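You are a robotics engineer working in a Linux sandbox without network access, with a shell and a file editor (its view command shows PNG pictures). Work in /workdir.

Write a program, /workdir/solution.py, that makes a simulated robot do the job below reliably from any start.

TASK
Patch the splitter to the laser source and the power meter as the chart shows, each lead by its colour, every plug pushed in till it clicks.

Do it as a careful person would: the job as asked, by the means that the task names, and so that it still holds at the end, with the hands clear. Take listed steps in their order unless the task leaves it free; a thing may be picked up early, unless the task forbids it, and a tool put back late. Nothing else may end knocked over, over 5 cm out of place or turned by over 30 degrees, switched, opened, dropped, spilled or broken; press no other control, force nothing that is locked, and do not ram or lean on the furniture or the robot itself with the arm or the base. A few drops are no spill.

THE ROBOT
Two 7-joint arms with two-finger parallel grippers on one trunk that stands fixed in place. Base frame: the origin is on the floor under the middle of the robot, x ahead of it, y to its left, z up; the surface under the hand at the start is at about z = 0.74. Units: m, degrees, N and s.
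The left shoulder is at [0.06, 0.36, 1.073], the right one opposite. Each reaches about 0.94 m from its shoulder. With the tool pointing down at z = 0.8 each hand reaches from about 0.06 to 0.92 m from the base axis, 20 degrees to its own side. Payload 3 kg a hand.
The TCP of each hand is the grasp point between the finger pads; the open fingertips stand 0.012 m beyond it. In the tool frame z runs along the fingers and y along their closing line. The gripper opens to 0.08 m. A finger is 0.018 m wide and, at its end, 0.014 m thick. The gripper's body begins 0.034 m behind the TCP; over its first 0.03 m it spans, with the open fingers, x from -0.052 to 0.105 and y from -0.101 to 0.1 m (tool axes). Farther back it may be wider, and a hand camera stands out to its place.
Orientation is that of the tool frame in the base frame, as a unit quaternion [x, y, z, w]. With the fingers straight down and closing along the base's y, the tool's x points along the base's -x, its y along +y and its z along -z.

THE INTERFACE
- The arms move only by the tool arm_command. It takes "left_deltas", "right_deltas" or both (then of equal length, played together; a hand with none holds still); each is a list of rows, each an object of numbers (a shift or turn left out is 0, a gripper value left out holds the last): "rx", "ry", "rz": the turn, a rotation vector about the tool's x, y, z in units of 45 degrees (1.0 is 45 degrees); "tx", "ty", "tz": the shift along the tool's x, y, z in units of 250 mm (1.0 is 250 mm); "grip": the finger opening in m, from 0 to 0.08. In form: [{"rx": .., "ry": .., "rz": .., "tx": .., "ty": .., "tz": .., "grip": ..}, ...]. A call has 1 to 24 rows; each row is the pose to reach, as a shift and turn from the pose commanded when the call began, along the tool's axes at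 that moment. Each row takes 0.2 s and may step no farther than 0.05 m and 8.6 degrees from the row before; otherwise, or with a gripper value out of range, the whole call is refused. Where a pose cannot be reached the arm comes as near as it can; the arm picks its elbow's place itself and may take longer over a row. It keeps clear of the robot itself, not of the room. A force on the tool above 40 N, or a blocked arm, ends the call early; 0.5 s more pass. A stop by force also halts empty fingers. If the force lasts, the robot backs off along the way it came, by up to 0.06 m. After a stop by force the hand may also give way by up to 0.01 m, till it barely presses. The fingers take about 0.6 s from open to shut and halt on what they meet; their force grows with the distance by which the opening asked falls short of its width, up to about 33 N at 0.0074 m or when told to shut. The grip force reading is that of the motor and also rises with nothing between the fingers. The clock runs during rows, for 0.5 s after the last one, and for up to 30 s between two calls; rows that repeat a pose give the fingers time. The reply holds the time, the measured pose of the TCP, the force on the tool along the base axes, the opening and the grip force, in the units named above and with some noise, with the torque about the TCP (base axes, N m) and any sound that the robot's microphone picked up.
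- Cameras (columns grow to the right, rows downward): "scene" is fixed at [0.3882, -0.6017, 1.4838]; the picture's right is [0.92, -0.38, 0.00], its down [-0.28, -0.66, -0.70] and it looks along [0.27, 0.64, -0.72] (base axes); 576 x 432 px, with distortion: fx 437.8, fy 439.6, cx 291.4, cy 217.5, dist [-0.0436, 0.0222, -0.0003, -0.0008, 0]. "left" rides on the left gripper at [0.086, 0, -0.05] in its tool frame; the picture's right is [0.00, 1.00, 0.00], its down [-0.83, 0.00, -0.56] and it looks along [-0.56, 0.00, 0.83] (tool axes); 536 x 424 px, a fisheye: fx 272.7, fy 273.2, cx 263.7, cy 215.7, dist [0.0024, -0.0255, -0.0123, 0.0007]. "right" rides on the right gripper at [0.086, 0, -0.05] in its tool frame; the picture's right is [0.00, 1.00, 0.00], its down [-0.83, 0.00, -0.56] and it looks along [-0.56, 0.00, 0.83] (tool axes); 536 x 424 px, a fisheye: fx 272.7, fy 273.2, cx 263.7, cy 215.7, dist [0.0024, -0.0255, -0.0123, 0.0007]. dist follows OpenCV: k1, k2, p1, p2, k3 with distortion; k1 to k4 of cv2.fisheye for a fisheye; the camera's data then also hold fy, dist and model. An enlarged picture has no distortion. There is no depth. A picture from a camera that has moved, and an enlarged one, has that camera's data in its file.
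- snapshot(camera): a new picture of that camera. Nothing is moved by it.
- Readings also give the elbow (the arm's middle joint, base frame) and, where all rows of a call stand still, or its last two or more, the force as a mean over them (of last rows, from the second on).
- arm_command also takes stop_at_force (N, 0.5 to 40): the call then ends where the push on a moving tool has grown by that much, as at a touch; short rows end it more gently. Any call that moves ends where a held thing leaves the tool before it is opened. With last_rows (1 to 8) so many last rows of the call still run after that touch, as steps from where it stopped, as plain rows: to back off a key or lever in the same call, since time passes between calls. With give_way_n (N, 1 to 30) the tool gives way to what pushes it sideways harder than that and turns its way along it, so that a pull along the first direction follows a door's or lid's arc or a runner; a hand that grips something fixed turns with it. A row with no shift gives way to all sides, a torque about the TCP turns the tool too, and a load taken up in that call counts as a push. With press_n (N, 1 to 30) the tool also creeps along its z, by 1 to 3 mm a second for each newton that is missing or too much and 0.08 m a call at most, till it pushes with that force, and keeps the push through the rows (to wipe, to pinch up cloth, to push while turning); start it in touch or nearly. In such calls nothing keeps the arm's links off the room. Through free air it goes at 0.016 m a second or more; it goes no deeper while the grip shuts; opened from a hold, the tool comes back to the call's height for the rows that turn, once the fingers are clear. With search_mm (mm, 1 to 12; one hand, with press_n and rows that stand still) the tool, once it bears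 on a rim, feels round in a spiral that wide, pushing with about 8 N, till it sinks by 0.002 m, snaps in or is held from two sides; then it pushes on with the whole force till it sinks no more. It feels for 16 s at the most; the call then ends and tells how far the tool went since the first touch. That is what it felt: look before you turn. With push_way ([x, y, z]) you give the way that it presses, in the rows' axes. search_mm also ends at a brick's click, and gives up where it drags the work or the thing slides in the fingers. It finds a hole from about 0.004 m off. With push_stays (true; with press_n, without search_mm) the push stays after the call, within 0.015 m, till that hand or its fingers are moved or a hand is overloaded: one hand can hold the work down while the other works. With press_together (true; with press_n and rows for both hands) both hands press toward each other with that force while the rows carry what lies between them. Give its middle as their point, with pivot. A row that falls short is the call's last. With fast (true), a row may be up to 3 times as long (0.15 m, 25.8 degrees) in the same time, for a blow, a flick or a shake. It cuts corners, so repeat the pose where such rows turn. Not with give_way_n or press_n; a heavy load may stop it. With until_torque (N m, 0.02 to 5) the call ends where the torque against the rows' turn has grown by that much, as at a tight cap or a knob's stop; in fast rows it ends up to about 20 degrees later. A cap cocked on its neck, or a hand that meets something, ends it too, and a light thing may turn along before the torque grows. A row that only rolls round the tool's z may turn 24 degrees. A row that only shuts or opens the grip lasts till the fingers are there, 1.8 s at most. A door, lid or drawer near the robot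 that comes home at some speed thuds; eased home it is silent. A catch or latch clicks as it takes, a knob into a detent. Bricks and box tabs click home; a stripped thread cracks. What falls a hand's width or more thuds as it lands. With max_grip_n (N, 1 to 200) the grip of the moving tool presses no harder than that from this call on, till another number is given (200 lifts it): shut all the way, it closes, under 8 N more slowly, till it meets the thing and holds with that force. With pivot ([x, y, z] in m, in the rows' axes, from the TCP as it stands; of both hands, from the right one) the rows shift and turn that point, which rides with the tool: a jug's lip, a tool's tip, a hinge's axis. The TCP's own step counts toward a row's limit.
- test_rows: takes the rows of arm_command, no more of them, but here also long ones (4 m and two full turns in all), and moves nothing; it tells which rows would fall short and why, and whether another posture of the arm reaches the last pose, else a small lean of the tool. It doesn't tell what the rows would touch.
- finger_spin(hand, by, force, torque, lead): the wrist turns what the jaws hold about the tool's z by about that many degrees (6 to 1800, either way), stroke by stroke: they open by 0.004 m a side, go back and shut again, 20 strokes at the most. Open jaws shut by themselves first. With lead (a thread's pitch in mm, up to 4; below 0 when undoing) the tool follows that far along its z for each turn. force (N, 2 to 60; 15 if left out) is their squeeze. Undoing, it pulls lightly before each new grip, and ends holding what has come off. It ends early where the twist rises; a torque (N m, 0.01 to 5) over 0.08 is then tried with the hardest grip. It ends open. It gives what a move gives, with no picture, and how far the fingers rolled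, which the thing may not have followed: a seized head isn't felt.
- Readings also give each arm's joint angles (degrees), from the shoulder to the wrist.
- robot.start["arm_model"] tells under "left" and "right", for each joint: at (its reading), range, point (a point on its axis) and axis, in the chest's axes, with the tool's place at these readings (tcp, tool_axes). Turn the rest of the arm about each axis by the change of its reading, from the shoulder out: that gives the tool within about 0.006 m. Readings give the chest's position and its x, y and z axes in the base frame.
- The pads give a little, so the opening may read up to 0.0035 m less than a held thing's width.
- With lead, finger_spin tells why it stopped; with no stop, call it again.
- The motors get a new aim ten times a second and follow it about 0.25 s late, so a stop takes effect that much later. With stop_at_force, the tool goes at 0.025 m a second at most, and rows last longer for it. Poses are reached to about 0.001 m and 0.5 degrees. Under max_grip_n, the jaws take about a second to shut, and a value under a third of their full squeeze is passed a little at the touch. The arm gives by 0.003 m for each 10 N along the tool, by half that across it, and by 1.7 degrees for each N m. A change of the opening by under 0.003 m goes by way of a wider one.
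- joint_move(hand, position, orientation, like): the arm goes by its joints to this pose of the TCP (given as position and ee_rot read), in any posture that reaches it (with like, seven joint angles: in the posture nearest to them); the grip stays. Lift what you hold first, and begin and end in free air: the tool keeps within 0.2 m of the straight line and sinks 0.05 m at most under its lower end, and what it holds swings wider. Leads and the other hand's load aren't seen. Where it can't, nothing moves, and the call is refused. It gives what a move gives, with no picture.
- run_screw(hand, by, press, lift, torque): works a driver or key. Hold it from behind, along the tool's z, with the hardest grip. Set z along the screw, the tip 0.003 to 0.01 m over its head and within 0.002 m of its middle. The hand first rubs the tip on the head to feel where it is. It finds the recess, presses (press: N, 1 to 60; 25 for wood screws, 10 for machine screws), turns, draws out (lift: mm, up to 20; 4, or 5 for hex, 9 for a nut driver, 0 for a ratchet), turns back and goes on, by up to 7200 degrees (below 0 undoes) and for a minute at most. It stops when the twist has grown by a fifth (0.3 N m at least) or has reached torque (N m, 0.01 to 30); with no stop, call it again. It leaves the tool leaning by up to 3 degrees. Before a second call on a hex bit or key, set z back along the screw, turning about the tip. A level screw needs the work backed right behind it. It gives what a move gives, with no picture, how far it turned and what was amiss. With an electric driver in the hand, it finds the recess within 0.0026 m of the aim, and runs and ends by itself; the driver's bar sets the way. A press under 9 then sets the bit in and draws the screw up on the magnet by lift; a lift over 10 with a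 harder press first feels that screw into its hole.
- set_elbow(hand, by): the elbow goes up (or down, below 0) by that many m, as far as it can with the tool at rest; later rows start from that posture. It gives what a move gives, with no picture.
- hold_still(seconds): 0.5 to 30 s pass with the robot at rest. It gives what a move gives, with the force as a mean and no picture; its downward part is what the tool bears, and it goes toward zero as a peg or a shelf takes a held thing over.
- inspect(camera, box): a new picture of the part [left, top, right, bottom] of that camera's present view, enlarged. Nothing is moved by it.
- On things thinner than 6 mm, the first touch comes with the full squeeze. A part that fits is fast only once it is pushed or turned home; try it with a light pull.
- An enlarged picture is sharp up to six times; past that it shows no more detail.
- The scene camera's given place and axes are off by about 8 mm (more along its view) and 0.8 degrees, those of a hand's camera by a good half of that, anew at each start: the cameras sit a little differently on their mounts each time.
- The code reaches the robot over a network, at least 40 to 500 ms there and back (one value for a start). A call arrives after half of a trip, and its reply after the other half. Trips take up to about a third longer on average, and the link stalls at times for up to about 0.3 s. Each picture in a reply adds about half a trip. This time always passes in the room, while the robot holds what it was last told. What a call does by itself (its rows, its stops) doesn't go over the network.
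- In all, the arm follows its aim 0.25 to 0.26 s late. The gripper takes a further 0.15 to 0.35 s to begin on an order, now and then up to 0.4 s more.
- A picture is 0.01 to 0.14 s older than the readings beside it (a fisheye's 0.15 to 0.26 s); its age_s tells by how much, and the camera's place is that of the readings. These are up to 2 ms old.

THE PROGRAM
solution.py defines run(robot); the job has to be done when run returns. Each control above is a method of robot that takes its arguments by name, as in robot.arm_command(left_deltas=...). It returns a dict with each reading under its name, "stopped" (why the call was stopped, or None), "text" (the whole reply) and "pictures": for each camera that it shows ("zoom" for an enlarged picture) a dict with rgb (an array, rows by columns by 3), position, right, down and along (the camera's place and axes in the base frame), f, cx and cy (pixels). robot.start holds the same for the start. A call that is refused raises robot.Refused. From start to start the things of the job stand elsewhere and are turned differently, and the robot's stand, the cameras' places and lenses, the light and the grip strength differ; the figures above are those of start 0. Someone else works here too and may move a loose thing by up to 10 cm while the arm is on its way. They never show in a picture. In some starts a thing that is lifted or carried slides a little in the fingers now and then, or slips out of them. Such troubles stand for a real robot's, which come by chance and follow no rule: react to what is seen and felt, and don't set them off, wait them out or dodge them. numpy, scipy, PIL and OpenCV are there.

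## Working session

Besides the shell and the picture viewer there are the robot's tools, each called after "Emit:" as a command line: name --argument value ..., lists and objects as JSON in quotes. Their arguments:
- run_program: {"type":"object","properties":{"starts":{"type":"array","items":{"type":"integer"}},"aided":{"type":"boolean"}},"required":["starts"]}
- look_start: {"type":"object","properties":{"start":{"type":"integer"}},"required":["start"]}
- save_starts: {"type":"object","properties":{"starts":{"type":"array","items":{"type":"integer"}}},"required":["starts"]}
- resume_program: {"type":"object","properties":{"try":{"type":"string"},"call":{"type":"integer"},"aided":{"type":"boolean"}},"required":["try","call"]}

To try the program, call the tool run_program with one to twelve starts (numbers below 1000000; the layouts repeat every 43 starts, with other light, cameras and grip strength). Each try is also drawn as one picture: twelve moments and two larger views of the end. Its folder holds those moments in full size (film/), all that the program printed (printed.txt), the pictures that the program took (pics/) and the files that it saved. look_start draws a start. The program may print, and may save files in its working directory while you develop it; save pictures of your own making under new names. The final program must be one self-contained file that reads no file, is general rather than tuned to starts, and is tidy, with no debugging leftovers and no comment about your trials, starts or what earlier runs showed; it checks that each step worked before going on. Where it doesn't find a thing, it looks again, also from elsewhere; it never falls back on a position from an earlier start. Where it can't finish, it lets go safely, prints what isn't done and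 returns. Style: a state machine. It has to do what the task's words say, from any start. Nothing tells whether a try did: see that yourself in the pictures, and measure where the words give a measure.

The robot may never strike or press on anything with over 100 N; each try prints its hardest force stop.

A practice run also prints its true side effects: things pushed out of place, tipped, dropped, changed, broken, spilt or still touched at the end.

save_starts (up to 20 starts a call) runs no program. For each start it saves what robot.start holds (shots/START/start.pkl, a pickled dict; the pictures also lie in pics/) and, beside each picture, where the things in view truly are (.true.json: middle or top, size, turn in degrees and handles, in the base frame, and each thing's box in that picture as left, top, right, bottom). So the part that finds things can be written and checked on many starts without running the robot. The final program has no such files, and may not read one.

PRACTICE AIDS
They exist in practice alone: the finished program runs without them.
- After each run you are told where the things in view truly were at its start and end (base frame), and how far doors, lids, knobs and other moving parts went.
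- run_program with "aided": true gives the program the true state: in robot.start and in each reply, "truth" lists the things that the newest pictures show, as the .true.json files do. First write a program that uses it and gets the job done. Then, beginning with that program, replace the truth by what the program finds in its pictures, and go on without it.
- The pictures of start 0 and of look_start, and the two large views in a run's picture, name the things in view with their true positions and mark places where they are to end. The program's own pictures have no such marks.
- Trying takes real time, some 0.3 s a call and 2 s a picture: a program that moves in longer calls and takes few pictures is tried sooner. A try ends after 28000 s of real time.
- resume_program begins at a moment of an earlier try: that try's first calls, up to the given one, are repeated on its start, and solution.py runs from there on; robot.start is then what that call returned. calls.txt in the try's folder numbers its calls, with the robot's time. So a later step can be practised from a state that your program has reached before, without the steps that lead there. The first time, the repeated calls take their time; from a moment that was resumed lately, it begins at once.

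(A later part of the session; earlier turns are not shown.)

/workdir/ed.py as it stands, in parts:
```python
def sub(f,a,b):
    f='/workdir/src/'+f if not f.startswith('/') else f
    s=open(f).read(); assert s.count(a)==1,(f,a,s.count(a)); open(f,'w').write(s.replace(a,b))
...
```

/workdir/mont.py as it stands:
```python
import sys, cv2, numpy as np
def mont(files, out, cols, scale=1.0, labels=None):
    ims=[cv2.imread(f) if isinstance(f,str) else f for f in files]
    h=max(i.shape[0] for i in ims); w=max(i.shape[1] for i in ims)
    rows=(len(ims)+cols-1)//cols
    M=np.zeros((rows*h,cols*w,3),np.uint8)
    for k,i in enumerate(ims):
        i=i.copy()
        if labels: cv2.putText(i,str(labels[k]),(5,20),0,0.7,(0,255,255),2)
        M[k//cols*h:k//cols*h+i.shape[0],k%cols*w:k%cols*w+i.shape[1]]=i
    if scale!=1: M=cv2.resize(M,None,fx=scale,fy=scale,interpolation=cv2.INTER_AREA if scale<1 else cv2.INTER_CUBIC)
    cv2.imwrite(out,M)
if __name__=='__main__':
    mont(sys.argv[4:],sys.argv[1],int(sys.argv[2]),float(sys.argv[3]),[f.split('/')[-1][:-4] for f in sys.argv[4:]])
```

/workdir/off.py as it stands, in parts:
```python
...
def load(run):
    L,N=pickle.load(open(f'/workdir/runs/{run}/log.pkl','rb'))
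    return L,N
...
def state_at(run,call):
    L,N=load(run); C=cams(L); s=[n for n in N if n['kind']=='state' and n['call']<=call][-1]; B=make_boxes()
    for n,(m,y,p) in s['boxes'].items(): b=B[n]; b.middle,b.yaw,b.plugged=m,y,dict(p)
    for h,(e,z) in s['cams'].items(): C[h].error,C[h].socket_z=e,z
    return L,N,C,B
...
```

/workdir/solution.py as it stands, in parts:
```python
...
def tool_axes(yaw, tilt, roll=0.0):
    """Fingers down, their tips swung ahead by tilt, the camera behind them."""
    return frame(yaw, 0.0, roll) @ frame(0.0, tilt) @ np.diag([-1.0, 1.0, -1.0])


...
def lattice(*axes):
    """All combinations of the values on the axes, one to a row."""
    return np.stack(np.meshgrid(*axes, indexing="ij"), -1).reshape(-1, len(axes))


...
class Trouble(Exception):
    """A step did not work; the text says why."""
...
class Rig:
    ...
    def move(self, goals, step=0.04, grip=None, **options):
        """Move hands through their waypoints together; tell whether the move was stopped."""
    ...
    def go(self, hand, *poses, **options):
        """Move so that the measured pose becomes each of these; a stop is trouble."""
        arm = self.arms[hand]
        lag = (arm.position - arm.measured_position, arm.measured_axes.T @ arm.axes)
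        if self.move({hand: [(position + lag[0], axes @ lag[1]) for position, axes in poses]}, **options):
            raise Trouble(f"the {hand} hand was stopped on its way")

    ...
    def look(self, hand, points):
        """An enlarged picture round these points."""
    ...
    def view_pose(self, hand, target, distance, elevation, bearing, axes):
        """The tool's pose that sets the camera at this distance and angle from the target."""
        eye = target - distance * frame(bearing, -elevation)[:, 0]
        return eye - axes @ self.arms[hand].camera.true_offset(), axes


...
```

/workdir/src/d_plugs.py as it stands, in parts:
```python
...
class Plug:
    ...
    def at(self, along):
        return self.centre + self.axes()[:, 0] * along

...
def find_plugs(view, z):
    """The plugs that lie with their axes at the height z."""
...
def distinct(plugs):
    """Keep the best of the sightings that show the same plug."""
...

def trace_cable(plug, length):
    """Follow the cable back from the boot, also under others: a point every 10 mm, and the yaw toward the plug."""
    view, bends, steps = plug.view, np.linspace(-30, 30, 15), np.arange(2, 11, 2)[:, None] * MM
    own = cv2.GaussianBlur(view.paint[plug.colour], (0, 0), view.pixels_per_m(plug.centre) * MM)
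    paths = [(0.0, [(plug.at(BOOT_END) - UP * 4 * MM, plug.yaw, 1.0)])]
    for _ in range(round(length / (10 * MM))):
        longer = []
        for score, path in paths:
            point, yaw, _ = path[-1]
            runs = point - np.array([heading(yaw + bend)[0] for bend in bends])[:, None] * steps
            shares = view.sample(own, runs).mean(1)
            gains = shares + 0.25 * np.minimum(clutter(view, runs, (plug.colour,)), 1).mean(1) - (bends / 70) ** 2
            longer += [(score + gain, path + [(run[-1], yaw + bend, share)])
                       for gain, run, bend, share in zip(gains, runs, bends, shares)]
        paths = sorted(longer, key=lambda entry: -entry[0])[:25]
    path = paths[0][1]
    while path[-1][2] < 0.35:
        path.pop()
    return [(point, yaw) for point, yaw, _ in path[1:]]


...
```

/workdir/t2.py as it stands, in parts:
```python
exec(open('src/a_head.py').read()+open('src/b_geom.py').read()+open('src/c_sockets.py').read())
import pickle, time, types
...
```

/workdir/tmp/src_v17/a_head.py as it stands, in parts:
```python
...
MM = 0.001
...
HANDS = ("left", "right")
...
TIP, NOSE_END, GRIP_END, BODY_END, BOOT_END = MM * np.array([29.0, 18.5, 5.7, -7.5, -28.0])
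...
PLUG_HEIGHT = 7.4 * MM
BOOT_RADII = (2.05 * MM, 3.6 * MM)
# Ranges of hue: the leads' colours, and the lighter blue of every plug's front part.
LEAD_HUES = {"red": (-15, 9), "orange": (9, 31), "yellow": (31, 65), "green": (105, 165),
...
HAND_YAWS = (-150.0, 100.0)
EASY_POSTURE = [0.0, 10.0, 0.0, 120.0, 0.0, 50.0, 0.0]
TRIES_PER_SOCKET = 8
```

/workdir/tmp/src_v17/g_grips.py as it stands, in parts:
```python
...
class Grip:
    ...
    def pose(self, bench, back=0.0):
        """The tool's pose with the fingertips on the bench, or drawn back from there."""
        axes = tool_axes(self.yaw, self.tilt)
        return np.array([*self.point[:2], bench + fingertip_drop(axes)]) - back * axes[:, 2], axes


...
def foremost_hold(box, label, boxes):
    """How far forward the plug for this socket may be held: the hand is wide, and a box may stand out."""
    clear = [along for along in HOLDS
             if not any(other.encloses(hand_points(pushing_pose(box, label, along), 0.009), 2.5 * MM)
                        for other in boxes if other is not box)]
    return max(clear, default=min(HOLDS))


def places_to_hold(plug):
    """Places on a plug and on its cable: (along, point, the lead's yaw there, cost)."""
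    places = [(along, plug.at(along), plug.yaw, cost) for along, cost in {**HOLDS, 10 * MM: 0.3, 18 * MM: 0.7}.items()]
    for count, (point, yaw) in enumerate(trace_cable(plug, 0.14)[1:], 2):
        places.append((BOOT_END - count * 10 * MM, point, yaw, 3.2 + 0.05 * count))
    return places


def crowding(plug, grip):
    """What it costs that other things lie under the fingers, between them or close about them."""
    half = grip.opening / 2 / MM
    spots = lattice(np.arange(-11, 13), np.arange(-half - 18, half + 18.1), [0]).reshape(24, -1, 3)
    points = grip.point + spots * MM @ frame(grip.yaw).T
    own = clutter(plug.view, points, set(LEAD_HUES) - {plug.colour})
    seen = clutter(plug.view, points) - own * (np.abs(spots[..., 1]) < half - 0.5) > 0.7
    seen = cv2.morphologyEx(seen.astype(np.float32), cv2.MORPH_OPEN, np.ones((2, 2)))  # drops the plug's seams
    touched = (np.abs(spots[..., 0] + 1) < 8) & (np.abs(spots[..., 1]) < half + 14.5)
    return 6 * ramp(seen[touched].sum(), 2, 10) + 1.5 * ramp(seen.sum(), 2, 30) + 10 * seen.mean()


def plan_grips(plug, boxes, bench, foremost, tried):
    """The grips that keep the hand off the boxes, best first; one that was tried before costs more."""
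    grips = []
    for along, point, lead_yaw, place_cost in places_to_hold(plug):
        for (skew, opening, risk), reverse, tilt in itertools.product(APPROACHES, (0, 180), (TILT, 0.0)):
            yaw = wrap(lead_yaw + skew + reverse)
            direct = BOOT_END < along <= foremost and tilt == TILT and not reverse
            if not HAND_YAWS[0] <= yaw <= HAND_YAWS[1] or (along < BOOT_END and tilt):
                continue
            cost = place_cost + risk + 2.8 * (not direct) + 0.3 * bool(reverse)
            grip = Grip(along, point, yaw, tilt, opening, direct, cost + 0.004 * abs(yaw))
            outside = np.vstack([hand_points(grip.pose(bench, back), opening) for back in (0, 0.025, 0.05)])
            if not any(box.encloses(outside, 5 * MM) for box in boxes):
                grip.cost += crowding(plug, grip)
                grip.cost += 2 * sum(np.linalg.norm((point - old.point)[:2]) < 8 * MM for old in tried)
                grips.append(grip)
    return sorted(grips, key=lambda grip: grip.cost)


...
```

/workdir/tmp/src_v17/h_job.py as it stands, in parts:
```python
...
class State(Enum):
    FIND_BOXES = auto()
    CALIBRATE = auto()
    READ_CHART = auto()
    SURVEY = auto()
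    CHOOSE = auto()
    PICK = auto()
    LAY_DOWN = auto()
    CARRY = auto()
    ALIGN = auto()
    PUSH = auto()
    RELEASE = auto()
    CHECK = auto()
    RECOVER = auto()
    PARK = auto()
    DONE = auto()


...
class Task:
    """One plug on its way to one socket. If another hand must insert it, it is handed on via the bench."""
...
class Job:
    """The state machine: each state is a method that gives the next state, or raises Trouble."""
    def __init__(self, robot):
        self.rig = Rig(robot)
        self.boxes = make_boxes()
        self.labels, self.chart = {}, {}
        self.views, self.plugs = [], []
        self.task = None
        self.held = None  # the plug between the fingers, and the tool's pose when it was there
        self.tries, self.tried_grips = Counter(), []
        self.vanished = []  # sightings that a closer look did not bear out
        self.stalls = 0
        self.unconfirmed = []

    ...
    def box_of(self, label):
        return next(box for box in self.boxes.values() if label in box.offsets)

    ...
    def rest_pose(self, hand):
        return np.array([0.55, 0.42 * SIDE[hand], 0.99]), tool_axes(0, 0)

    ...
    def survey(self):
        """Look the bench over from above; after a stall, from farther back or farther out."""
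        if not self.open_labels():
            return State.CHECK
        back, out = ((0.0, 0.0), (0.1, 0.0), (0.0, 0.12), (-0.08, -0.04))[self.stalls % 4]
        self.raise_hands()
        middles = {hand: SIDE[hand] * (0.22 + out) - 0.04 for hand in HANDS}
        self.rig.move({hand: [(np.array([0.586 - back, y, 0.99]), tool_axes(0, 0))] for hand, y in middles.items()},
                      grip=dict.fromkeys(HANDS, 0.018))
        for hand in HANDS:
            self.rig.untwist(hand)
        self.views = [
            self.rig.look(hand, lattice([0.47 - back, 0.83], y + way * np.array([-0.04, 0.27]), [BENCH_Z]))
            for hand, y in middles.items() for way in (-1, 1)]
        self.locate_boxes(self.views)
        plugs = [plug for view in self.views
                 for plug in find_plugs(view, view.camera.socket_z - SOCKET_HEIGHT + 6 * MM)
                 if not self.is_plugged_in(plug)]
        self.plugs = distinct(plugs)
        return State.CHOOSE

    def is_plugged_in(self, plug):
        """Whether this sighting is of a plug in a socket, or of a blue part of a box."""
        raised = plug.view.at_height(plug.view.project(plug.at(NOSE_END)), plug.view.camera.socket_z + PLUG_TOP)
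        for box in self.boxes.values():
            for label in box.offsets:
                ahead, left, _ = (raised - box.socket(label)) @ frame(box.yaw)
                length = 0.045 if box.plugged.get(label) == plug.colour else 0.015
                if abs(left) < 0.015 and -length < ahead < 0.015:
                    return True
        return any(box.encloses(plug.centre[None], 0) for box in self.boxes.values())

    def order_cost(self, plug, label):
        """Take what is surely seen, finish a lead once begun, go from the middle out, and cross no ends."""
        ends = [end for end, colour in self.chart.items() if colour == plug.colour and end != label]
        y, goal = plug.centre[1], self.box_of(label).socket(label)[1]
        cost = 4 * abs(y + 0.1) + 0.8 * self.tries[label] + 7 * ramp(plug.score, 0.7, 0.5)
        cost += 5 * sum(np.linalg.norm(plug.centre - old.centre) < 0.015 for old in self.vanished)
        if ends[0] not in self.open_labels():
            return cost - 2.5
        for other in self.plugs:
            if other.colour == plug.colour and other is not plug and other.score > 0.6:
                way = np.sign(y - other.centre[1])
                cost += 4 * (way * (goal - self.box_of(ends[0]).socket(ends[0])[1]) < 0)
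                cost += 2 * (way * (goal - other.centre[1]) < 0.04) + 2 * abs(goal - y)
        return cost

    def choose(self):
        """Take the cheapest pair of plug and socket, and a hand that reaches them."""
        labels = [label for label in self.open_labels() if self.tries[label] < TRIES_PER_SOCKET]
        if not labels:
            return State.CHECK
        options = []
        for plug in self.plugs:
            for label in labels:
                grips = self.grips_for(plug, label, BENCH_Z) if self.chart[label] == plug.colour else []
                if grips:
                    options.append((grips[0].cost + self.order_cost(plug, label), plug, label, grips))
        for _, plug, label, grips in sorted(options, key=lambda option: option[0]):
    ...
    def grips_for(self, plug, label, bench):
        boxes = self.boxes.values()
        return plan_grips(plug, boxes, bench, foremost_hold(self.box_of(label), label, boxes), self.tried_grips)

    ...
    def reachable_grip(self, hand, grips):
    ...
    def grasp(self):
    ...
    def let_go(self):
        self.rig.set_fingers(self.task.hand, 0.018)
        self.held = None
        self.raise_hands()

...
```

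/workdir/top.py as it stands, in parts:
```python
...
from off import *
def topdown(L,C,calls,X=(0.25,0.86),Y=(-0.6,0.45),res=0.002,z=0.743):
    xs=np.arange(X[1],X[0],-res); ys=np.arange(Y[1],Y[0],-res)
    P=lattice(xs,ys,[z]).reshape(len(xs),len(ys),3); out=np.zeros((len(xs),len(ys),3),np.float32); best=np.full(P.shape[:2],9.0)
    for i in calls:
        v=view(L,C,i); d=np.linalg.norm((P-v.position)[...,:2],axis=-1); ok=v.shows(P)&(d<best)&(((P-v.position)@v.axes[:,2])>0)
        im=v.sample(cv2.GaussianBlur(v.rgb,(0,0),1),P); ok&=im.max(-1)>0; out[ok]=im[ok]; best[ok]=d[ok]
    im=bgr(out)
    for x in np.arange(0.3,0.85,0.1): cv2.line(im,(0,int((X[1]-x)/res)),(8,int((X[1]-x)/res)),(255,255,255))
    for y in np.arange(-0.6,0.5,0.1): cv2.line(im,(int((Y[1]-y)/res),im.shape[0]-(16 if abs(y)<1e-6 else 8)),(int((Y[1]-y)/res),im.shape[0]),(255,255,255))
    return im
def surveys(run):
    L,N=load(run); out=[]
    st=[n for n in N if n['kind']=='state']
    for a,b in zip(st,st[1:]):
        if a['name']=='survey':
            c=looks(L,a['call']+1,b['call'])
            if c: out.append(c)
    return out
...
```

View /workdir/tmp/top.png

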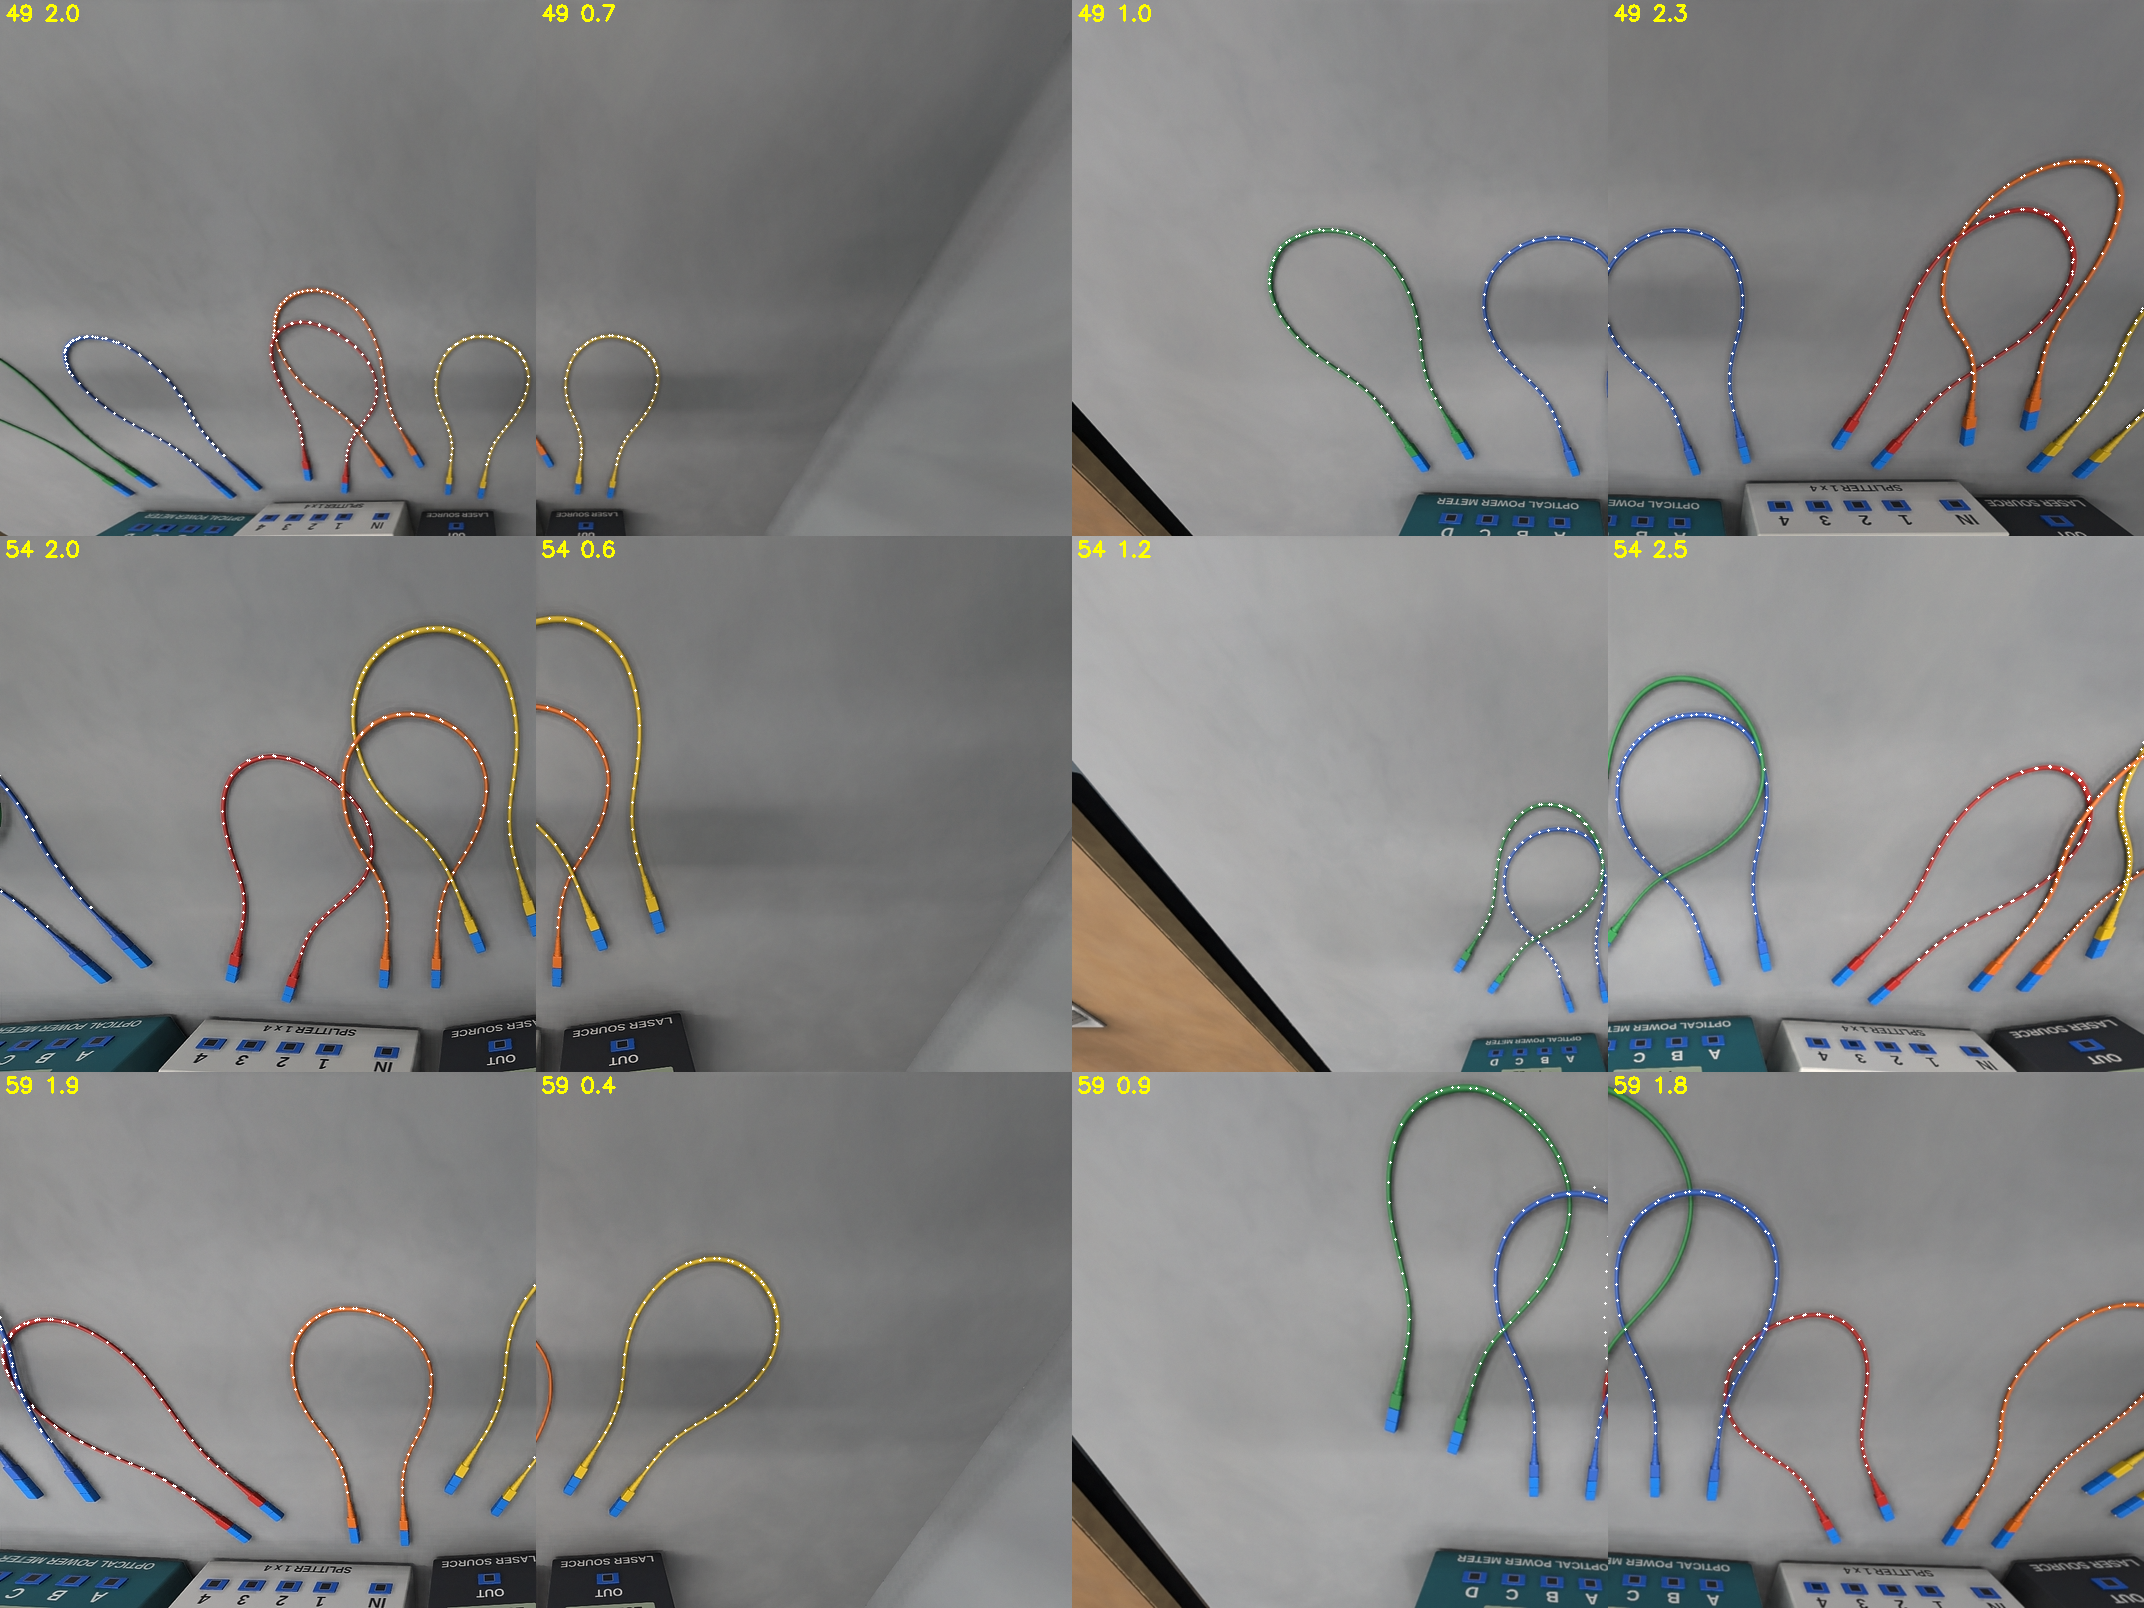

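```bash
cd /workdir && python3 - <<'E'
from ed import *
sub('a_head.py','''# Ranges of hue''','''# A lead as it is handed out lies in a loop of about this size, from its plugs' middles.
LOOP_LENGTH, LOOP_WIDTH = 0.205, 0.12
# Ranges of hue''')
sub('a_head.py','''TRIES_PER_SOCKET = 8''','''TRIES_PER_SOCKET = 8
# Free plugs wait this far from the boxes, clear of the leads that hang between the sockets.
WAITING_DISTANCE = 0.27''')
sub('g_grips.py','''def crowding(''','''def places_on_loop(plug, middle):
    """Places on a free lead's cable, about where it is farthest from the middle between its plugs."""
    path = trace_cable(plug, LOOP_LENGTH + 0.06)
    far = np.argmax([0.0] + [np.linalg.norm(point - middle) for point, _ in path])
    return [(BOOT_END - count * 10 * MM, point, yaw, 0.3 * abs(count - far))
            for count, (point, yaw) in enumerate(path, 1) if count > 10 and abs(count - far) < 6]


def crowding(''')
sub('g_grips.py','def plan_grips(plug, boxes, bench, foremost, tried):','def plan_grips(plug, places, boxes, bench, foremost, tried):')
sub('g_grips.py','in places_to_hold(plug):','in places:')
sub('h_job.py','''        return plan_grips(plug, boxes, bench, foremost_hold(self.box_of(label), label, boxes), self.tried_grips)''',
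'''        foremost = foremost_hold(self.box_of(label), label, boxes)
        return plan_grips(plug, places_to_hold(plug), boxes, bench, foremost, self.tried_grips)''')
sub('h_job.py','    CHOOSE = auto()\n','    DRAW_BACK = auto()\n    CHOOSE = auto()\n')
sub('h_job.py','np.array([0.586 - back, y, 0.99])','np.array([0.556 - back, y, 1.02])')
sub('h_job.py','lattice([0.47 - back, 0.83]','lattice([0.43 - back, 0.83]')
sub('h_job.py','''        self.plugs = distinct(plugs)
        return State.CHOOSE
''','''        self.plugs = distinct(plugs)
        return State.DRAW_BACK if self.leads_in_the_way() else State.CHOOSE

    def waiting_x(self):
        return np.mean([box.middle[0] for box in self.boxes.values()]) - WAITING_DISTANCE

    def free_leads(self):
        """The plugs seen of each lead that is in no socket yet, by colour."""
        begun = {colour for box in self.boxes.values() for colour in box.plugged.values()}
        leads = {colour: [plug for plug in self.plugs if plug.colour == colour and plug.score > 0.55][:2]
                 for colour in LEAD_HUES if colour not in begun}
        return {colour: ends for colour, ends in leads.items() if ends}

    def leads_in_the_way(self):
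        return [ends for colour, ends in self.free_leads().items()
                if max(plug.centre[0] for plug in ends) > self.waiting_x() + 0.04 and self.draws[colour] < 3]

    def draw_back(self):
        """Pinch a free lead at the far end of its loop and draw it back into a lane of its own."""
        rig = self.rig
        ends = min(self.leads_in_the_way(), key=lambda ends: loop_end(ends)[0] + self.draws[ends[0].colour])
        colour, far = ends[0].colour, loop_end(ends)
        self.draws[colour] += 1
        if colour not in self.lanes:
            leads = sorted(self.free_leads().values(), key=lambda ends: middle_of(ends)[1])
            ys = np.arange(len(leads)) * (LOOP_WIDTH + 0.02)
            ys += np.mean([middle_of(ends)[1] for ends in leads]) - ys.mean()
            self.lanes = {ends[0].colour: y for ends, y in zip(leads, ys)}
        hand, idle = HANDS if far[1] + self.lanes[colour] > -0.04 else HANDS[::-1]
        arm, bench = rig.arms[hand], self.bench(hand)
        centre = (far + middle_of(ends)) / 2
        rig.move({hand: [rig.view_pose(hand, centre, 0.28, 72, 0, tool_axes(0, -10))], idle: [self.rest_pose(idle)]})
        view = rig.look(hand, centre + lattice([-0.14, 0.14], [-0.11, 0.11], [0]))
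        ends = [plug for plug in find_plugs(view, bench + PLUG_HEIGHT)
                if plug.colour == colour and not self.is_plugged_in(plug)][:2]
        if not ends:
            raise Trouble(f"the {colour} lead is no longer where it was")
        middle = middle_of(ends)
        grips = plan_grips(ends[0], places_on_loop(ends[0], middle), self.boxes.values(), bench, 0, self.tried_grips)
        grip = self.reachable_grip(hand, grips)
        if grip is None:
            raise Trouble(f"the {colour} lead can't be taken by its loop")
        self.tried_grips.append(grip)
        self.task = Task(ends[0], None, None, grip, hand, hand)
        self.grasp()
        self.held = None
        reach = middle - grip.point
        turn = np.clip(-np.degrees(np.arctan2(reach[1], reach[0])), *(np.array(HAND_YAWS) - grip.yaw))
        goal = replace(grip, yaw=grip.yaw + turn,
                       point=np.array([self.waiting_x() - np.linalg.norm(reach), self.lanes[colour], 0]))
        rig.go(hand, grip.pose(bench, LIFT), goal.pose(bench, LIFT), goal.pose(bench, 0.008), step=0.015)
        self.let_go()
        return State.SURVEY
''')
sub('h_job.py','''        self.tries, self.tried_grips = Counter(), []
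''','''        self.tries, self.draws, self.tried_grips = Counter(), Counter(), []
        self.lanes = {}
''')
sub('d_plugs.py','def trace_cable','''def middle_of(ends):
    return np.mean([plug.centre for plug in ends], axis=0)


def loop_end(ends):
    """Where the far end of a free lead's loop is to be expected."""
    return np.mean([plug.at(-LOOP_LENGTH) for plug in ends], axis=0)


def trace_cable''')
E
cat > exp.py <<'E'

import os as _os
def _choose(s): return State.PARK
Job.choose=_choose
_run2=run
def run(robot):
    global LIFT
    LIFT=0.015 if int(robot.start['left_position'][0]*1e4)%2 else 0.07
    print('LIFT',LIFT,_os.getcwd()); _run2(robot)
E
cat src/*.py dev.py exp.py > solution.py && python3 -c "import solution" && python3 - <<'E'
from off import *
for s in (45,49,50,52,54,55,56,57,59,60,62,63):
    L,N=load(f'017_start{s}'); print(s,int(L[0][2]['left_position'][0]*1e4)%2,end='; ')
E
```

```text
45 0; 49 0; 50 0; 52 0; 54 1; 55 0; 56 1; 57 0; 59 0; 60 0; 62 1; 63 0; 
```

```bash
cd /workdir && python3 - <<'E'
from off import *
ids={}
for s in (45,49,50,52,54,55,56,57,59,60,62,63):
    L,N=load(f'017_start{s}'); ids[round(L[0][2]['left_position'][0],3)]=s
open('exp.py','w').write(f'''
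_IDS={ids}
def _choose(s): return State.PARK
Job.choose=_choose
_run2=run
def run(robot):
    global LIFT
    x=robot.start['left_position'][0]; n=_IDS[min(_IDS,key=lambda k:abs(k-x))]
    LIFT=0.015 if n in (49,59,52,50,56,45) else 0.07
    print('LIFT',LIFT,n); _run2(robot)
''')
print(ids)
E
cat src/*.py dev.py exp.py > solution.py && python3 -c "import solution"
```

```text
{0.535: 45, 0.598: 49, 0.555: 50, 0.618: 52, 0.552: 59, 0.527: 55, 0.597: 56, 0.584: 57, 0.48: 60, 0.494: 62, 0.553: 63}
```

Emit:
run_program --starts '[49,59,52,50,54,60,55,62]' --aided true

```text
start 49: the program ran to its end; ended at 270 s after 139 calls; force stops 0; side effects: none; picture: runs/018_start49/film.png
truly, at the start (base frame, m): yellow test lead middle [0.602, 0.189, 0.742]; yellow plug middle [0.731, 0.198, 0.744], turned -99.0 degrees; yellow plug middle [0.722, 0.142, 0.744], turned -99.0 degrees; blue test lead middle [0.601, -0.251, 0.742]; blue plug middle [0.713, -0.186, 0.744], turned -72.0 degrees; blue plug middle [0.73, -0.24, 0.744], turned -72.0 degrees; orange test lead middle [0.56, 0.021, 0.742]; orange plug middle [0.668, 0.091, 0.744], turned -69.0 degrees; orange plug middle [0.688, 0.039, 0.744], turned -69.0 degrees; green test lead middle [0.597, -0.426, 0.742]; green plug middle [0.706, -0.358, 0.744], turned -71.0 degrees; green plug middle [0.725, -0.411, 0.744], turned -71.0 degrees; red test lead middle [0.588, -0.01, 0.742]; red plug middle [0.72, -0.026, 0.744], turned -110.0 degrees; red plug middle [0.693, -0.079, 0.744], turned -105.0 degrees; laser source middle [0.854, 0.154, 0.792], turned -90.0 degrees
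truly, at the end (base frame, m): yellow test lead middle [0.38, 0.198, 0.742]; yellow plug middle [0.504, 0.227, 0.744], turned -91.0 degrees; yellow plug middle [0.51, 0.151, 0.744], turned -98.0 degrees; blue test lead middle [0.386, -0.228, 0.742]; blue plug middle [0.518, -0.196, 0.744], turned -88.0 degrees; blue plug middle [0.508, -0.273, 0.744], turned -96.0 degrees; orange test lead middle [0.373, 0.04, 0.742]; orange plug middle [0.503, 0.089, 0.744], turned -86.0 degrees; orange plug middle [0.494, 0.011, 0.744], turned -81.0 degrees; green test lead middle [0.383, -0.376, 0.742]; green plug middle [0.517, -0.362, 0.744], turned -95.0 degrees; green plug middle [0.501, -0.432, 0.744], turned -103.0 degrees; red test lead middle [0.376, -0.074, 0.742]; red plug middle [0.483, -0.003, 0.744], turned -74.0 degrees; red plug middle [0.517, -0.085, 0.744], turned -84.0 degrees; power meter middle [0.858, -0.313, 0.792], turned -93.0 degrees
LIFT 0.015 49
Not done: no plug in socket OUT, IN, 1, 2, 3, 4, A, B, C, D
began 00:29:28 real 452 cpu 52 calls 139

start 59: the program ran to its end; ended at 258 s after 138 calls; force stops 0; side effects: none; picture: runs/018_start59/film.png
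truly, at the start (base frame, m): yellow test lead middle [0.572, 0.254, 0.742]; yellow plug middle [0.695, 0.214, 0.744], turned -120.0 degrees; yellow plug middle [0.667, 0.166, 0.744], turned -120.0 degrees; blue test lead middle [0.544, -0.24, 0.743]; blue plug middle [0.672, -0.216, 0.744], turned -92.0 degrees; blue plug middle [0.668, -0.272, 0.744], turned -92.0 degrees; orange test lead middle [0.607, 0.082, 0.742]; orange plug middle [0.735, 0.102, 0.744], turned -94.0 degrees; orange plug middle [0.731, 0.046, 0.744], turned -94.0 degrees; green test lead middle [0.495, -0.314, 0.742]; green plug middle [0.622, -0.337, 0.744], turned -113.0 degrees; green plug middle [0.6, -0.388, 0.744], turned -113.0 degrees; red test lead middle [0.612, -0.14, 0.742]; red plug middle [0.701, -0.047, 0.744], turned -56.0 degrees; red plug middle [0.732, -0.093, 0.744], turned -56.0 degrees; laser source middle [0.845, 0.2, 0.792], turned -85.0 degrees
truly, at the end (base frame, m): yellow test lead middle [0.385, 0.207, 0.742]; yellow plug middle [0.511, 0.251, 0.744], turned -83.0 degrees; yellow plug middle [0.513, 0.179, 0.744], turned -90.0 degrees; blue test lead middle [0.381, -0.215, 0.743]; blue plug middle [0.527, -0.21, 0.744], turned -95.0 degrees; blue plug middle [0.48, -0.274, 0.744], turned -106.0 degrees; orange test lead middle [0.386, 0.059, 0.742]; orange plug middle [0.518, 0.102, 0.744], turned -82.0 degrees; orange plug middle [0.507, 0.029, 0.744], turned -90.0 degrees; green test lead middle [0.336, -0.343, 0.742]; green plug middle [0.398, -0.265, 0.744], turned -91.0 degrees; green plug middle [0.514, -0.383, 0.744], turned -94.0 degrees; red test lead middle [0.379, -0.087, 0.742]; red plug middle [0.499, -0.058, 0.744], turned -93.0 degrees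; red plug middle [0.512, -0.132, 0.744], turned -98.0 degrees; power meter middle [0.843, -0.28, 0.792], turned -95.0 degrees
LIFT 0.015 59
Not done: no plug in socket OUT, IN, 1, 2, 3, 4, A, B, C, D
began 00:29:28 real 450 cpu 53 calls 138

start 52: the program ran to its end; ended at 298 s after 155 calls; force stops 0; side effects: none; picture: runs/018_start52/film.png
truly, at the start (base frame, m): yellow test lead middle [0.533, 0.222, 0.742]; yellow plug middle [0.659, 0.249, 0.744], turned -90.0 degrees; yellow plug middle [0.659, 0.193, 0.744], turned -90.0 degrees; blue test lead middle [0.558, -0.269, 0.742]; blue plug middle [0.658, -0.188, 0.744], turned -66.0 degrees; blue plug middle [0.685, -0.238, 0.744], turned -65.0 degrees; orange test lead middle [0.611, 0.048, 0.742]; orange plug middle [0.73, 0.098, 0.744], turned -80.0 degrees; orange plug middle [0.74, 0.043, 0.744], turned -80.0 degrees; green test lead middle [0.549, -0.327, 0.742]; green plug middle [0.678, -0.316, 0.744], turned -95.0 degrees; green plug middle [0.671, -0.372, 0.744], turned -96.0 degrees; red test lead middle [0.61, -0.116, 0.742]; red plug middle [0.73, -0.068, 0.744], turned -81.0 degrees; red plug middle [0.739, -0.124, 0.744], turned -81.0 degrees; laser source middle [0.837, 0.222, 0.792], turned -86.0 degrees
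truly, at the end (base frame, m): yellow test lead middle [0.386, 0.21, 0.742]; yellow plug middle [0.516, 0.248, 0.744], turned -85.0 degrees; yellow plug middle [0.508, 0.175, 0.744], turned -91.0 degrees; blue test lead middle [0.382, -0.218, 0.743]; blue plug middle [0.518, -0.193, 0.744], turned -91.0 degrees; blue plug middle [0.499, -0.276, 0.744], turned -101.0 degrees; orange test lead middle [0.385, 0.073, 0.742]; orange plug middle [0.508, 0.108, 0.744], turned -89.0 degrees; orange plug middle [0.516, 0.027, 0.744], turned -97.0 degrees; green test lead middle [0.375, -0.333, 0.742]; green plug middle [0.49, -0.298, 0.744], turned -97.0 degrees; green plug middle [0.513, -0.372, 0.744], turned -92.0 degrees; red test lead middle [0.385, -0.07, 0.742]; red plug middle [0.513, -0.053, 0.744], turned -95.0 degrees; red plug middle [0.507, -0.129, 0.744], turned -104.0 degrees; power meter middle [0.858, -0.282, 0.792], turned -93.0 degrees
LIFT 0.015 52
DRAW_BACK: the fingers missed the red lead
Not done: no plug in socket OUT, IN, 1, 2, 3, 4, A, B, C, D
began 00:28:58 real 490 cpu 57 calls 155

start 50: the program ran to its end; ended at 310 s after 146 calls; force stops 0; side effects: none; picture: runs/018_start50/film.png
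truly, at the start (base frame, m): yellow test lead middle [0.583, 0.194, 0.742]; yellow plug middle [0.709, 0.225, 0.744], turned -89.0 degrees; yellow plug middle [0.71, 0.169, 0.744], turned -89.0 degrees; blue test lead middle [0.574, -0.164, 0.742]; blue plug middle [0.693, -0.216, 0.744], turned -126.0 degrees; blue plug middle [0.66, -0.261, 0.744], turned -126.0 degrees; orange test lead middle [0.523, 0.003, 0.743]; orange plug middle [0.653, 0.029, 0.744], turned -93.0 degrees; orange plug middle [0.645, -0.03, 0.744], turned -88.0 degrees; green test lead middle [0.544, -0.445, 0.742]; green plug middle [0.664, -0.398, 0.744], turned -82.0 degrees; green plug middle [0.673, -0.454, 0.744], turned -82.0 degrees; red test lead middle [0.538, -0.107, 0.743]; red plug middle [0.666, -0.093, 0.744], turned -96.0 degrees; red plug middle [0.66, -0.149, 0.744], turned -96.0 degrees; laser source middle [0.851, 0.152, 0.792], turned -87.0 degrees
truly, at the end (base frame, m): yellow test lead middle [0.385, 0.167, 0.742]; yellow plug middle [0.518, 0.214, 0.744], turned -80.0 degrees; yellow plug middle [0.505, 0.138, 0.744], turned -88.0 degrees; blue test lead middle [0.383, -0.246, 0.742]; blue plug middle [0.49, -0.18, 0.744], turned -74.0 degrees; blue plug middle [0.523, -0.256, 0.744], turned -85.0 degrees; orange test lead middle [0.388, 0.024, 0.742]; orange plug middle [0.514, 0.036, 0.744], turned -94.0 degrees; orange plug middle [0.515, -0.01, 0.744], turned -97.0 degrees; green test lead middle [0.382, -0.403, 0.742]; green plug middle [0.513, -0.378, 0.744], turned -94.0 degrees; green plug middle [0.503, -0.456, 0.744], turned -100.0 degrees; red test lead middle [0.32, -0.169, 0.742]; red plug middle [0.499, -0.081, 0.744], turned -66.0 degrees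; red plug middle [0.368, -0.288, 0.744], turned -107.0 degrees; power meter middle [0.844, -0.322, 0.792], turned -91.0 degrees
LIFT 0.015 50
SURVEY: it found no way there; nothing moved
SURVEY: it found no way there; nothing moved
Not done: no plug in socket OUT, IN, 1, 2, 3, 4, A, B, C, D
began 00:29:31 real 481 cpu 53 calls 144

start 54: the program ran to its end; ended at 285 s after 173 calls; force stops 0; side effects: none; picture: runs/018_start54/film.png
truly, at the start (base frame, m): yellow test lead middle [0.527, 0.155, 0.742]; yellow plug middle [0.637, 0.223, 0.744], turned -71.0 degrees; yellow plug middle [0.655, 0.171, 0.744], turned -71.0 degrees; blue test lead middle [0.564, -0.236, 0.742]; blue plug middle [0.673, -0.167, 0.744], turned -72.0 degrees; blue plug middle [0.692, -0.22, 0.744], turned -71.0 degrees; orange test lead middle [0.573, 0.125, 0.743]; orange plug middle [0.698, 0.135, 0.744], turned -95.0 degrees; orange plug middle [0.698, 0.083, 0.744], turned -101.0 degrees; green test lead middle [0.543, -0.265, 0.743]; green plug middle [0.66, -0.322, 0.744], turned -128.0 degrees; green plug middle [0.624, -0.365, 0.744], turned -128.0 degrees; red test lead middle [0.596, 0.019, 0.742]; red plug middle [0.72, -0.017, 0.744], turned -118.0 degrees; red plug middle [0.693, -0.066, 0.744], turned -118.0 degrees; laser source middle [0.838, 0.212, 0.792], turned -79.0 degrees
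truly, at the end (base frame, m): yellow test lead middle [0.352, 0.197, 0.742]; yellow plug middle [0.507, 0.224, 0.744], turned -93.0 degrees; yellow plug middle [0.444, 0.15, 0.744], turned -80.0 degrees; blue test lead middle [0.394, -0.316, 0.742]; blue plug middle [0.428, -0.238, 0.744], turned -53.0 degrees; blue plug middle [0.561, -0.255, 0.744], turned -78.0 degrees; orange test lead middle [0.373, 0.092, 0.742]; orange plug middle [0.482, 0.149, 0.744], turned -79.0 degrees; orange plug middle [0.513, 0.088, 0.744], turned -83.0 degrees; green test lead middle [0.384, -0.349, 0.743]; green plug middle [0.489, -0.298, 0.744], turned -81.0 degrees; green plug middle [0.53, -0.361, 0.744], turned -89.0 degrees; red test lead middle [0.38, -0.042, 0.742]; red plug middle [0.507, -0.001, 0.744], turned -79.0 degrees; red plug middle [0.504, -0.049, 0.744], turned -85.0 degrees
LIFT 0.015 59
DRAW_BACK: the blue lead can't be taken by its loop
DRAW_BACK: the blue lead can't be taken by its loop
DRAW_BACK: the blue lead can't be taken by its loop
Not done: no plug in socket OUT, IN, 1, 2, 3, 4, A, B, C, D
began 00:29:31 real 494 cpu 60 calls 173

start 60: the program ran to its end; ended at 268 s after 141 calls; force stops 0; side effects: none; picture: runs/018_start60/film.png
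truly, at the start (base frame, m): yellow test lead middle [0.516, 0.136, 0.743]; yellow plug middle [0.63, 0.195, 0.744], turned -75.0 degrees; yellow plug middle [0.645, 0.141, 0.744], turned -75.0 degrees; blue test lead middle [0.574, -0.276, 0.742]; blue plug middle [0.697, -0.236, 0.744], turned -84.0 degrees; blue plug middle [0.702, -0.292, 0.744], turned -85.0 degrees; orange test lead middle [0.542, 0.059, 0.742]; orange plug middle [0.671, 0.048, 0.744], turned -107.0 degrees; orange plug middle [0.654, -0.005, 0.744], turned -107.0 degrees; green test lead middle [0.585, -0.436, 0.742]; green plug middle [0.693, -0.365, 0.744], turned -69.0 degrees; green plug middle [0.713, -0.417, 0.744], turned -69.0 degrees; red test lead middle [0.575, -0.176, 0.742]; red plug middle [0.667, -0.085, 0.744], turned -57.0 degrees; red plug middle [0.697, -0.132, 0.744], turned -57.0 degrees; laser source middle [0.858, 0.15, 0.792], turned -88.0 degrees
truly, at the end (base frame, m): yellow test lead middle [0.375, 0.163, 0.742]; yellow plug middle [0.506, 0.193, 0.744], turned -90.0 degrees; yellow plug middle [0.494, 0.127, 0.744], turned -89.0 degrees; blue test lead middle [0.36, -0.25, 0.742]; blue plug middle [0.476, -0.184, 0.744], turned -81.0 degrees; blue plug middle [0.496, -0.301, 0.744], turned -93.0 degrees; orange test lead middle [0.373, 0.021, 0.742]; orange plug middle [0.493, 0.08, 0.744], turned -83.0 degrees; orange plug middle [0.502, -0.002, 0.744], turned -84.0 degrees; green test lead middle [0.376, -0.399, 0.742]; green plug middle [0.507, -0.372, 0.744], turned -93.0 degrees; green plug middle [0.495, -0.451, 0.744], turned -97.0 degrees; red test lead middle [0.375, -0.114, 0.742]; red plug middle [0.535, -0.097, 0.744], turned -89.0 degrees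; red plug middle [0.456, -0.204, 0.744], turned -110.0 degrees; power meter middle [0.847, -0.321, 0.792], turned -87.0 degrees
LIFT 0.07 60
Not done: no plug in socket OUT, IN, 1, 2, 3, 4, A, B, C, D
began 00:28:58 real 464 cpu 52 calls 141

start 55: the program ran to its end; ended at 330 s after 161 calls; force stops 0; side effects: none; picture: runs/018_start55/film.png
truly, at the start (base frame, m): yellow test lead middle [0.575, 0.265, 0.742]; yellow plug middle [0.703, 0.245, 0.744], turned -111.0 degrees; yellow plug middle [0.682, 0.193, 0.744], turned -111.0 degrees; blue test lead middle [0.612, -0.316, 0.742]; blue plug middle [0.733, -0.271, 0.744], turned -82.0 degrees; blue plug middle [0.741, -0.326, 0.744], turned -82.0 degrees; orange test lead middle [0.554, 0.078, 0.742]; orange plug middle [0.683, 0.086, 0.744], turned -99.0 degrees; orange plug middle [0.674, 0.03, 0.744], turned -99.0 degrees; green test lead middle [0.573, -0.384, 0.742]; green plug middle [0.701, -0.396, 0.744], turned -108.0 degrees; green plug middle [0.684, -0.449, 0.744], turned -108.0 degrees; red test lead middle [0.558, -0.13, 0.742]; red plug middle [0.686, -0.121, 0.744], turned -98.0 degrees; red plug middle [0.678, -0.176, 0.744], turned -98.0 degrees; laser source middle [0.841, 0.157, 0.792], turned -92.0 degrees
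truly, at the end (base frame, m): yellow test lead middle [0.369, 0.181, 0.742]; yellow plug middle [0.487, 0.248, 0.744], turned -74.0 degrees; yellow plug middle [0.495, 0.172, 0.744], turned -75.0 degrees; blue test lead middle [0.372, -0.263, 0.742]; blue plug middle [0.495, -0.24, 0.744], turned -98.0 degrees; blue plug middle [0.497, -0.328, 0.744], turned -103.0 degrees; orange test lead middle [0.373, 0.029, 0.742]; orange plug middle [0.495, 0.084, 0.744], turned -82.0 degrees; orange plug middle [0.497, 0.021, 0.744], turned -76.0 degrees; green test lead middle [0.373, -0.391, 0.742]; green plug middle [0.503, -0.351, 0.744], turned -85.0 degrees; green plug middle [0.497, -0.436, 0.744], turned -97.0 degrees; red test lead middle [0.372, -0.118, 0.742]; red plug middle [0.492, -0.093, 0.744], turned -95.0 degrees; red plug middle [0.503, -0.162, 0.744], turned -94.0 degrees; power meter middle [0.862, -0.32, 0.792], turned -90.0 degrees
LIFT 0.07 55
DRAW_BACK: row 1 steps farther than a row can; nothing moved
Not done: no plug in socket OUT, IN, 1, 2, 3, 4, A, B, C, D
began 00:28:57 real 526 cpu 57 calls 160

start 62: the program ran to its end; ended at 392 s after 160 calls; force stops 0; side effects: none; picture: runs/018_start62/film.png
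truly, at the start (base frame, m): yellow test lead middle [0.548, 0.2, 0.742]; yellow plug middle [0.676, 0.19, 0.744], turned -107.0 degrees; yellow plug middle [0.66, 0.136, 0.744], turned -107.0 degrees; blue test lead middle [0.503, -0.274, 0.742]; blue plug middle [0.621, -0.22, 0.744], turned -78.0 degrees; blue plug middle [0.632, -0.275, 0.744], turned -78.0 degrees; orange test lead middle [0.557, 0.077, 0.742]; orange plug middle [0.684, 0.099, 0.744], turned -92.0 degrees; orange plug middle [0.681, 0.043, 0.744], turned -92.0 degrees; green test lead middle [0.555, -0.369, 0.742]; green plug middle [0.68, -0.335, 0.744], turned -87.0 degrees; green plug middle [0.682, -0.391, 0.744], turned -87.0 degrees; red test lead middle [0.619, -0.072, 0.742]; red plug middle [0.738, -0.021, 0.744], turned -79.0 degrees; red plug middle [0.748, -0.076, 0.744], turned -79.0 degrees; power meter middle [0.848, -0.325, 0.792], turned -87.0 degrees
truly, at the end (base frame, m): yellow test lead middle [0.377, 0.198, 0.742]; yellow plug middle [0.5, 0.226, 0.744], turned -93.0 degrees; yellow plug middle [0.505, 0.151, 0.744], turned -95.0 degrees; blue test lead middle [0.354, -0.248, 0.742]; blue plug middle [0.508, -0.215, 0.744], turned -94.0 degrees; blue plug middle [0.445, -0.338, 0.744], turned -106.0 degrees; orange test lead middle [0.379, 0.064, 0.742]; orange plug middle [0.503, 0.1, 0.744], turned -89.0 degrees; orange plug middle [0.503, 0.043, 0.744], turned -83.0 degrees; green test lead middle [0.401, -0.371, 0.742]; green plug middle [0.523, -0.324, 0.744], turned -87.0 degrees; green plug middle [0.53, -0.397, 0.744], turned -87.0 degrees; red test lead middle [0.375, -0.077, 0.742]; red plug middle [0.503, -0.028, 0.744], turned -84.0 degrees; red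 plug middle [0.496, -0.104, 0.744], turned -82.0 degrees; power meter middle [0.848, -0.325, 0.792], turned -87.0 degrees
LIFT 0.07 62
Not done: no plug in socket OUT, IN, 1, 2, 3, 4, A, B, C, D
began 00:28:57 real 596 cpu 59 calls 160
```

```bash
cd /workdir && sed -i 's/X=(0.25,0.86)/X=(0.22,0.86)/' top.py && cat > last.py <<'E'
"""last.py runs: the last survey of each"""
from top import *
ims=[];labs=[]
for run in sys.argv[1:]:
    S=surveys(run); L,N,C,B=state_at(run,S[0][0]); ims.append(topdown(L,C,S[-1])); labs.append(f'{run[9:]}@{S[-1][-1]}')
mont(ims,'tmp/top.png',3,1.0,labs)
E
python3 last.py $(ls runs | grep ^018)
```

```text
(no output)
```

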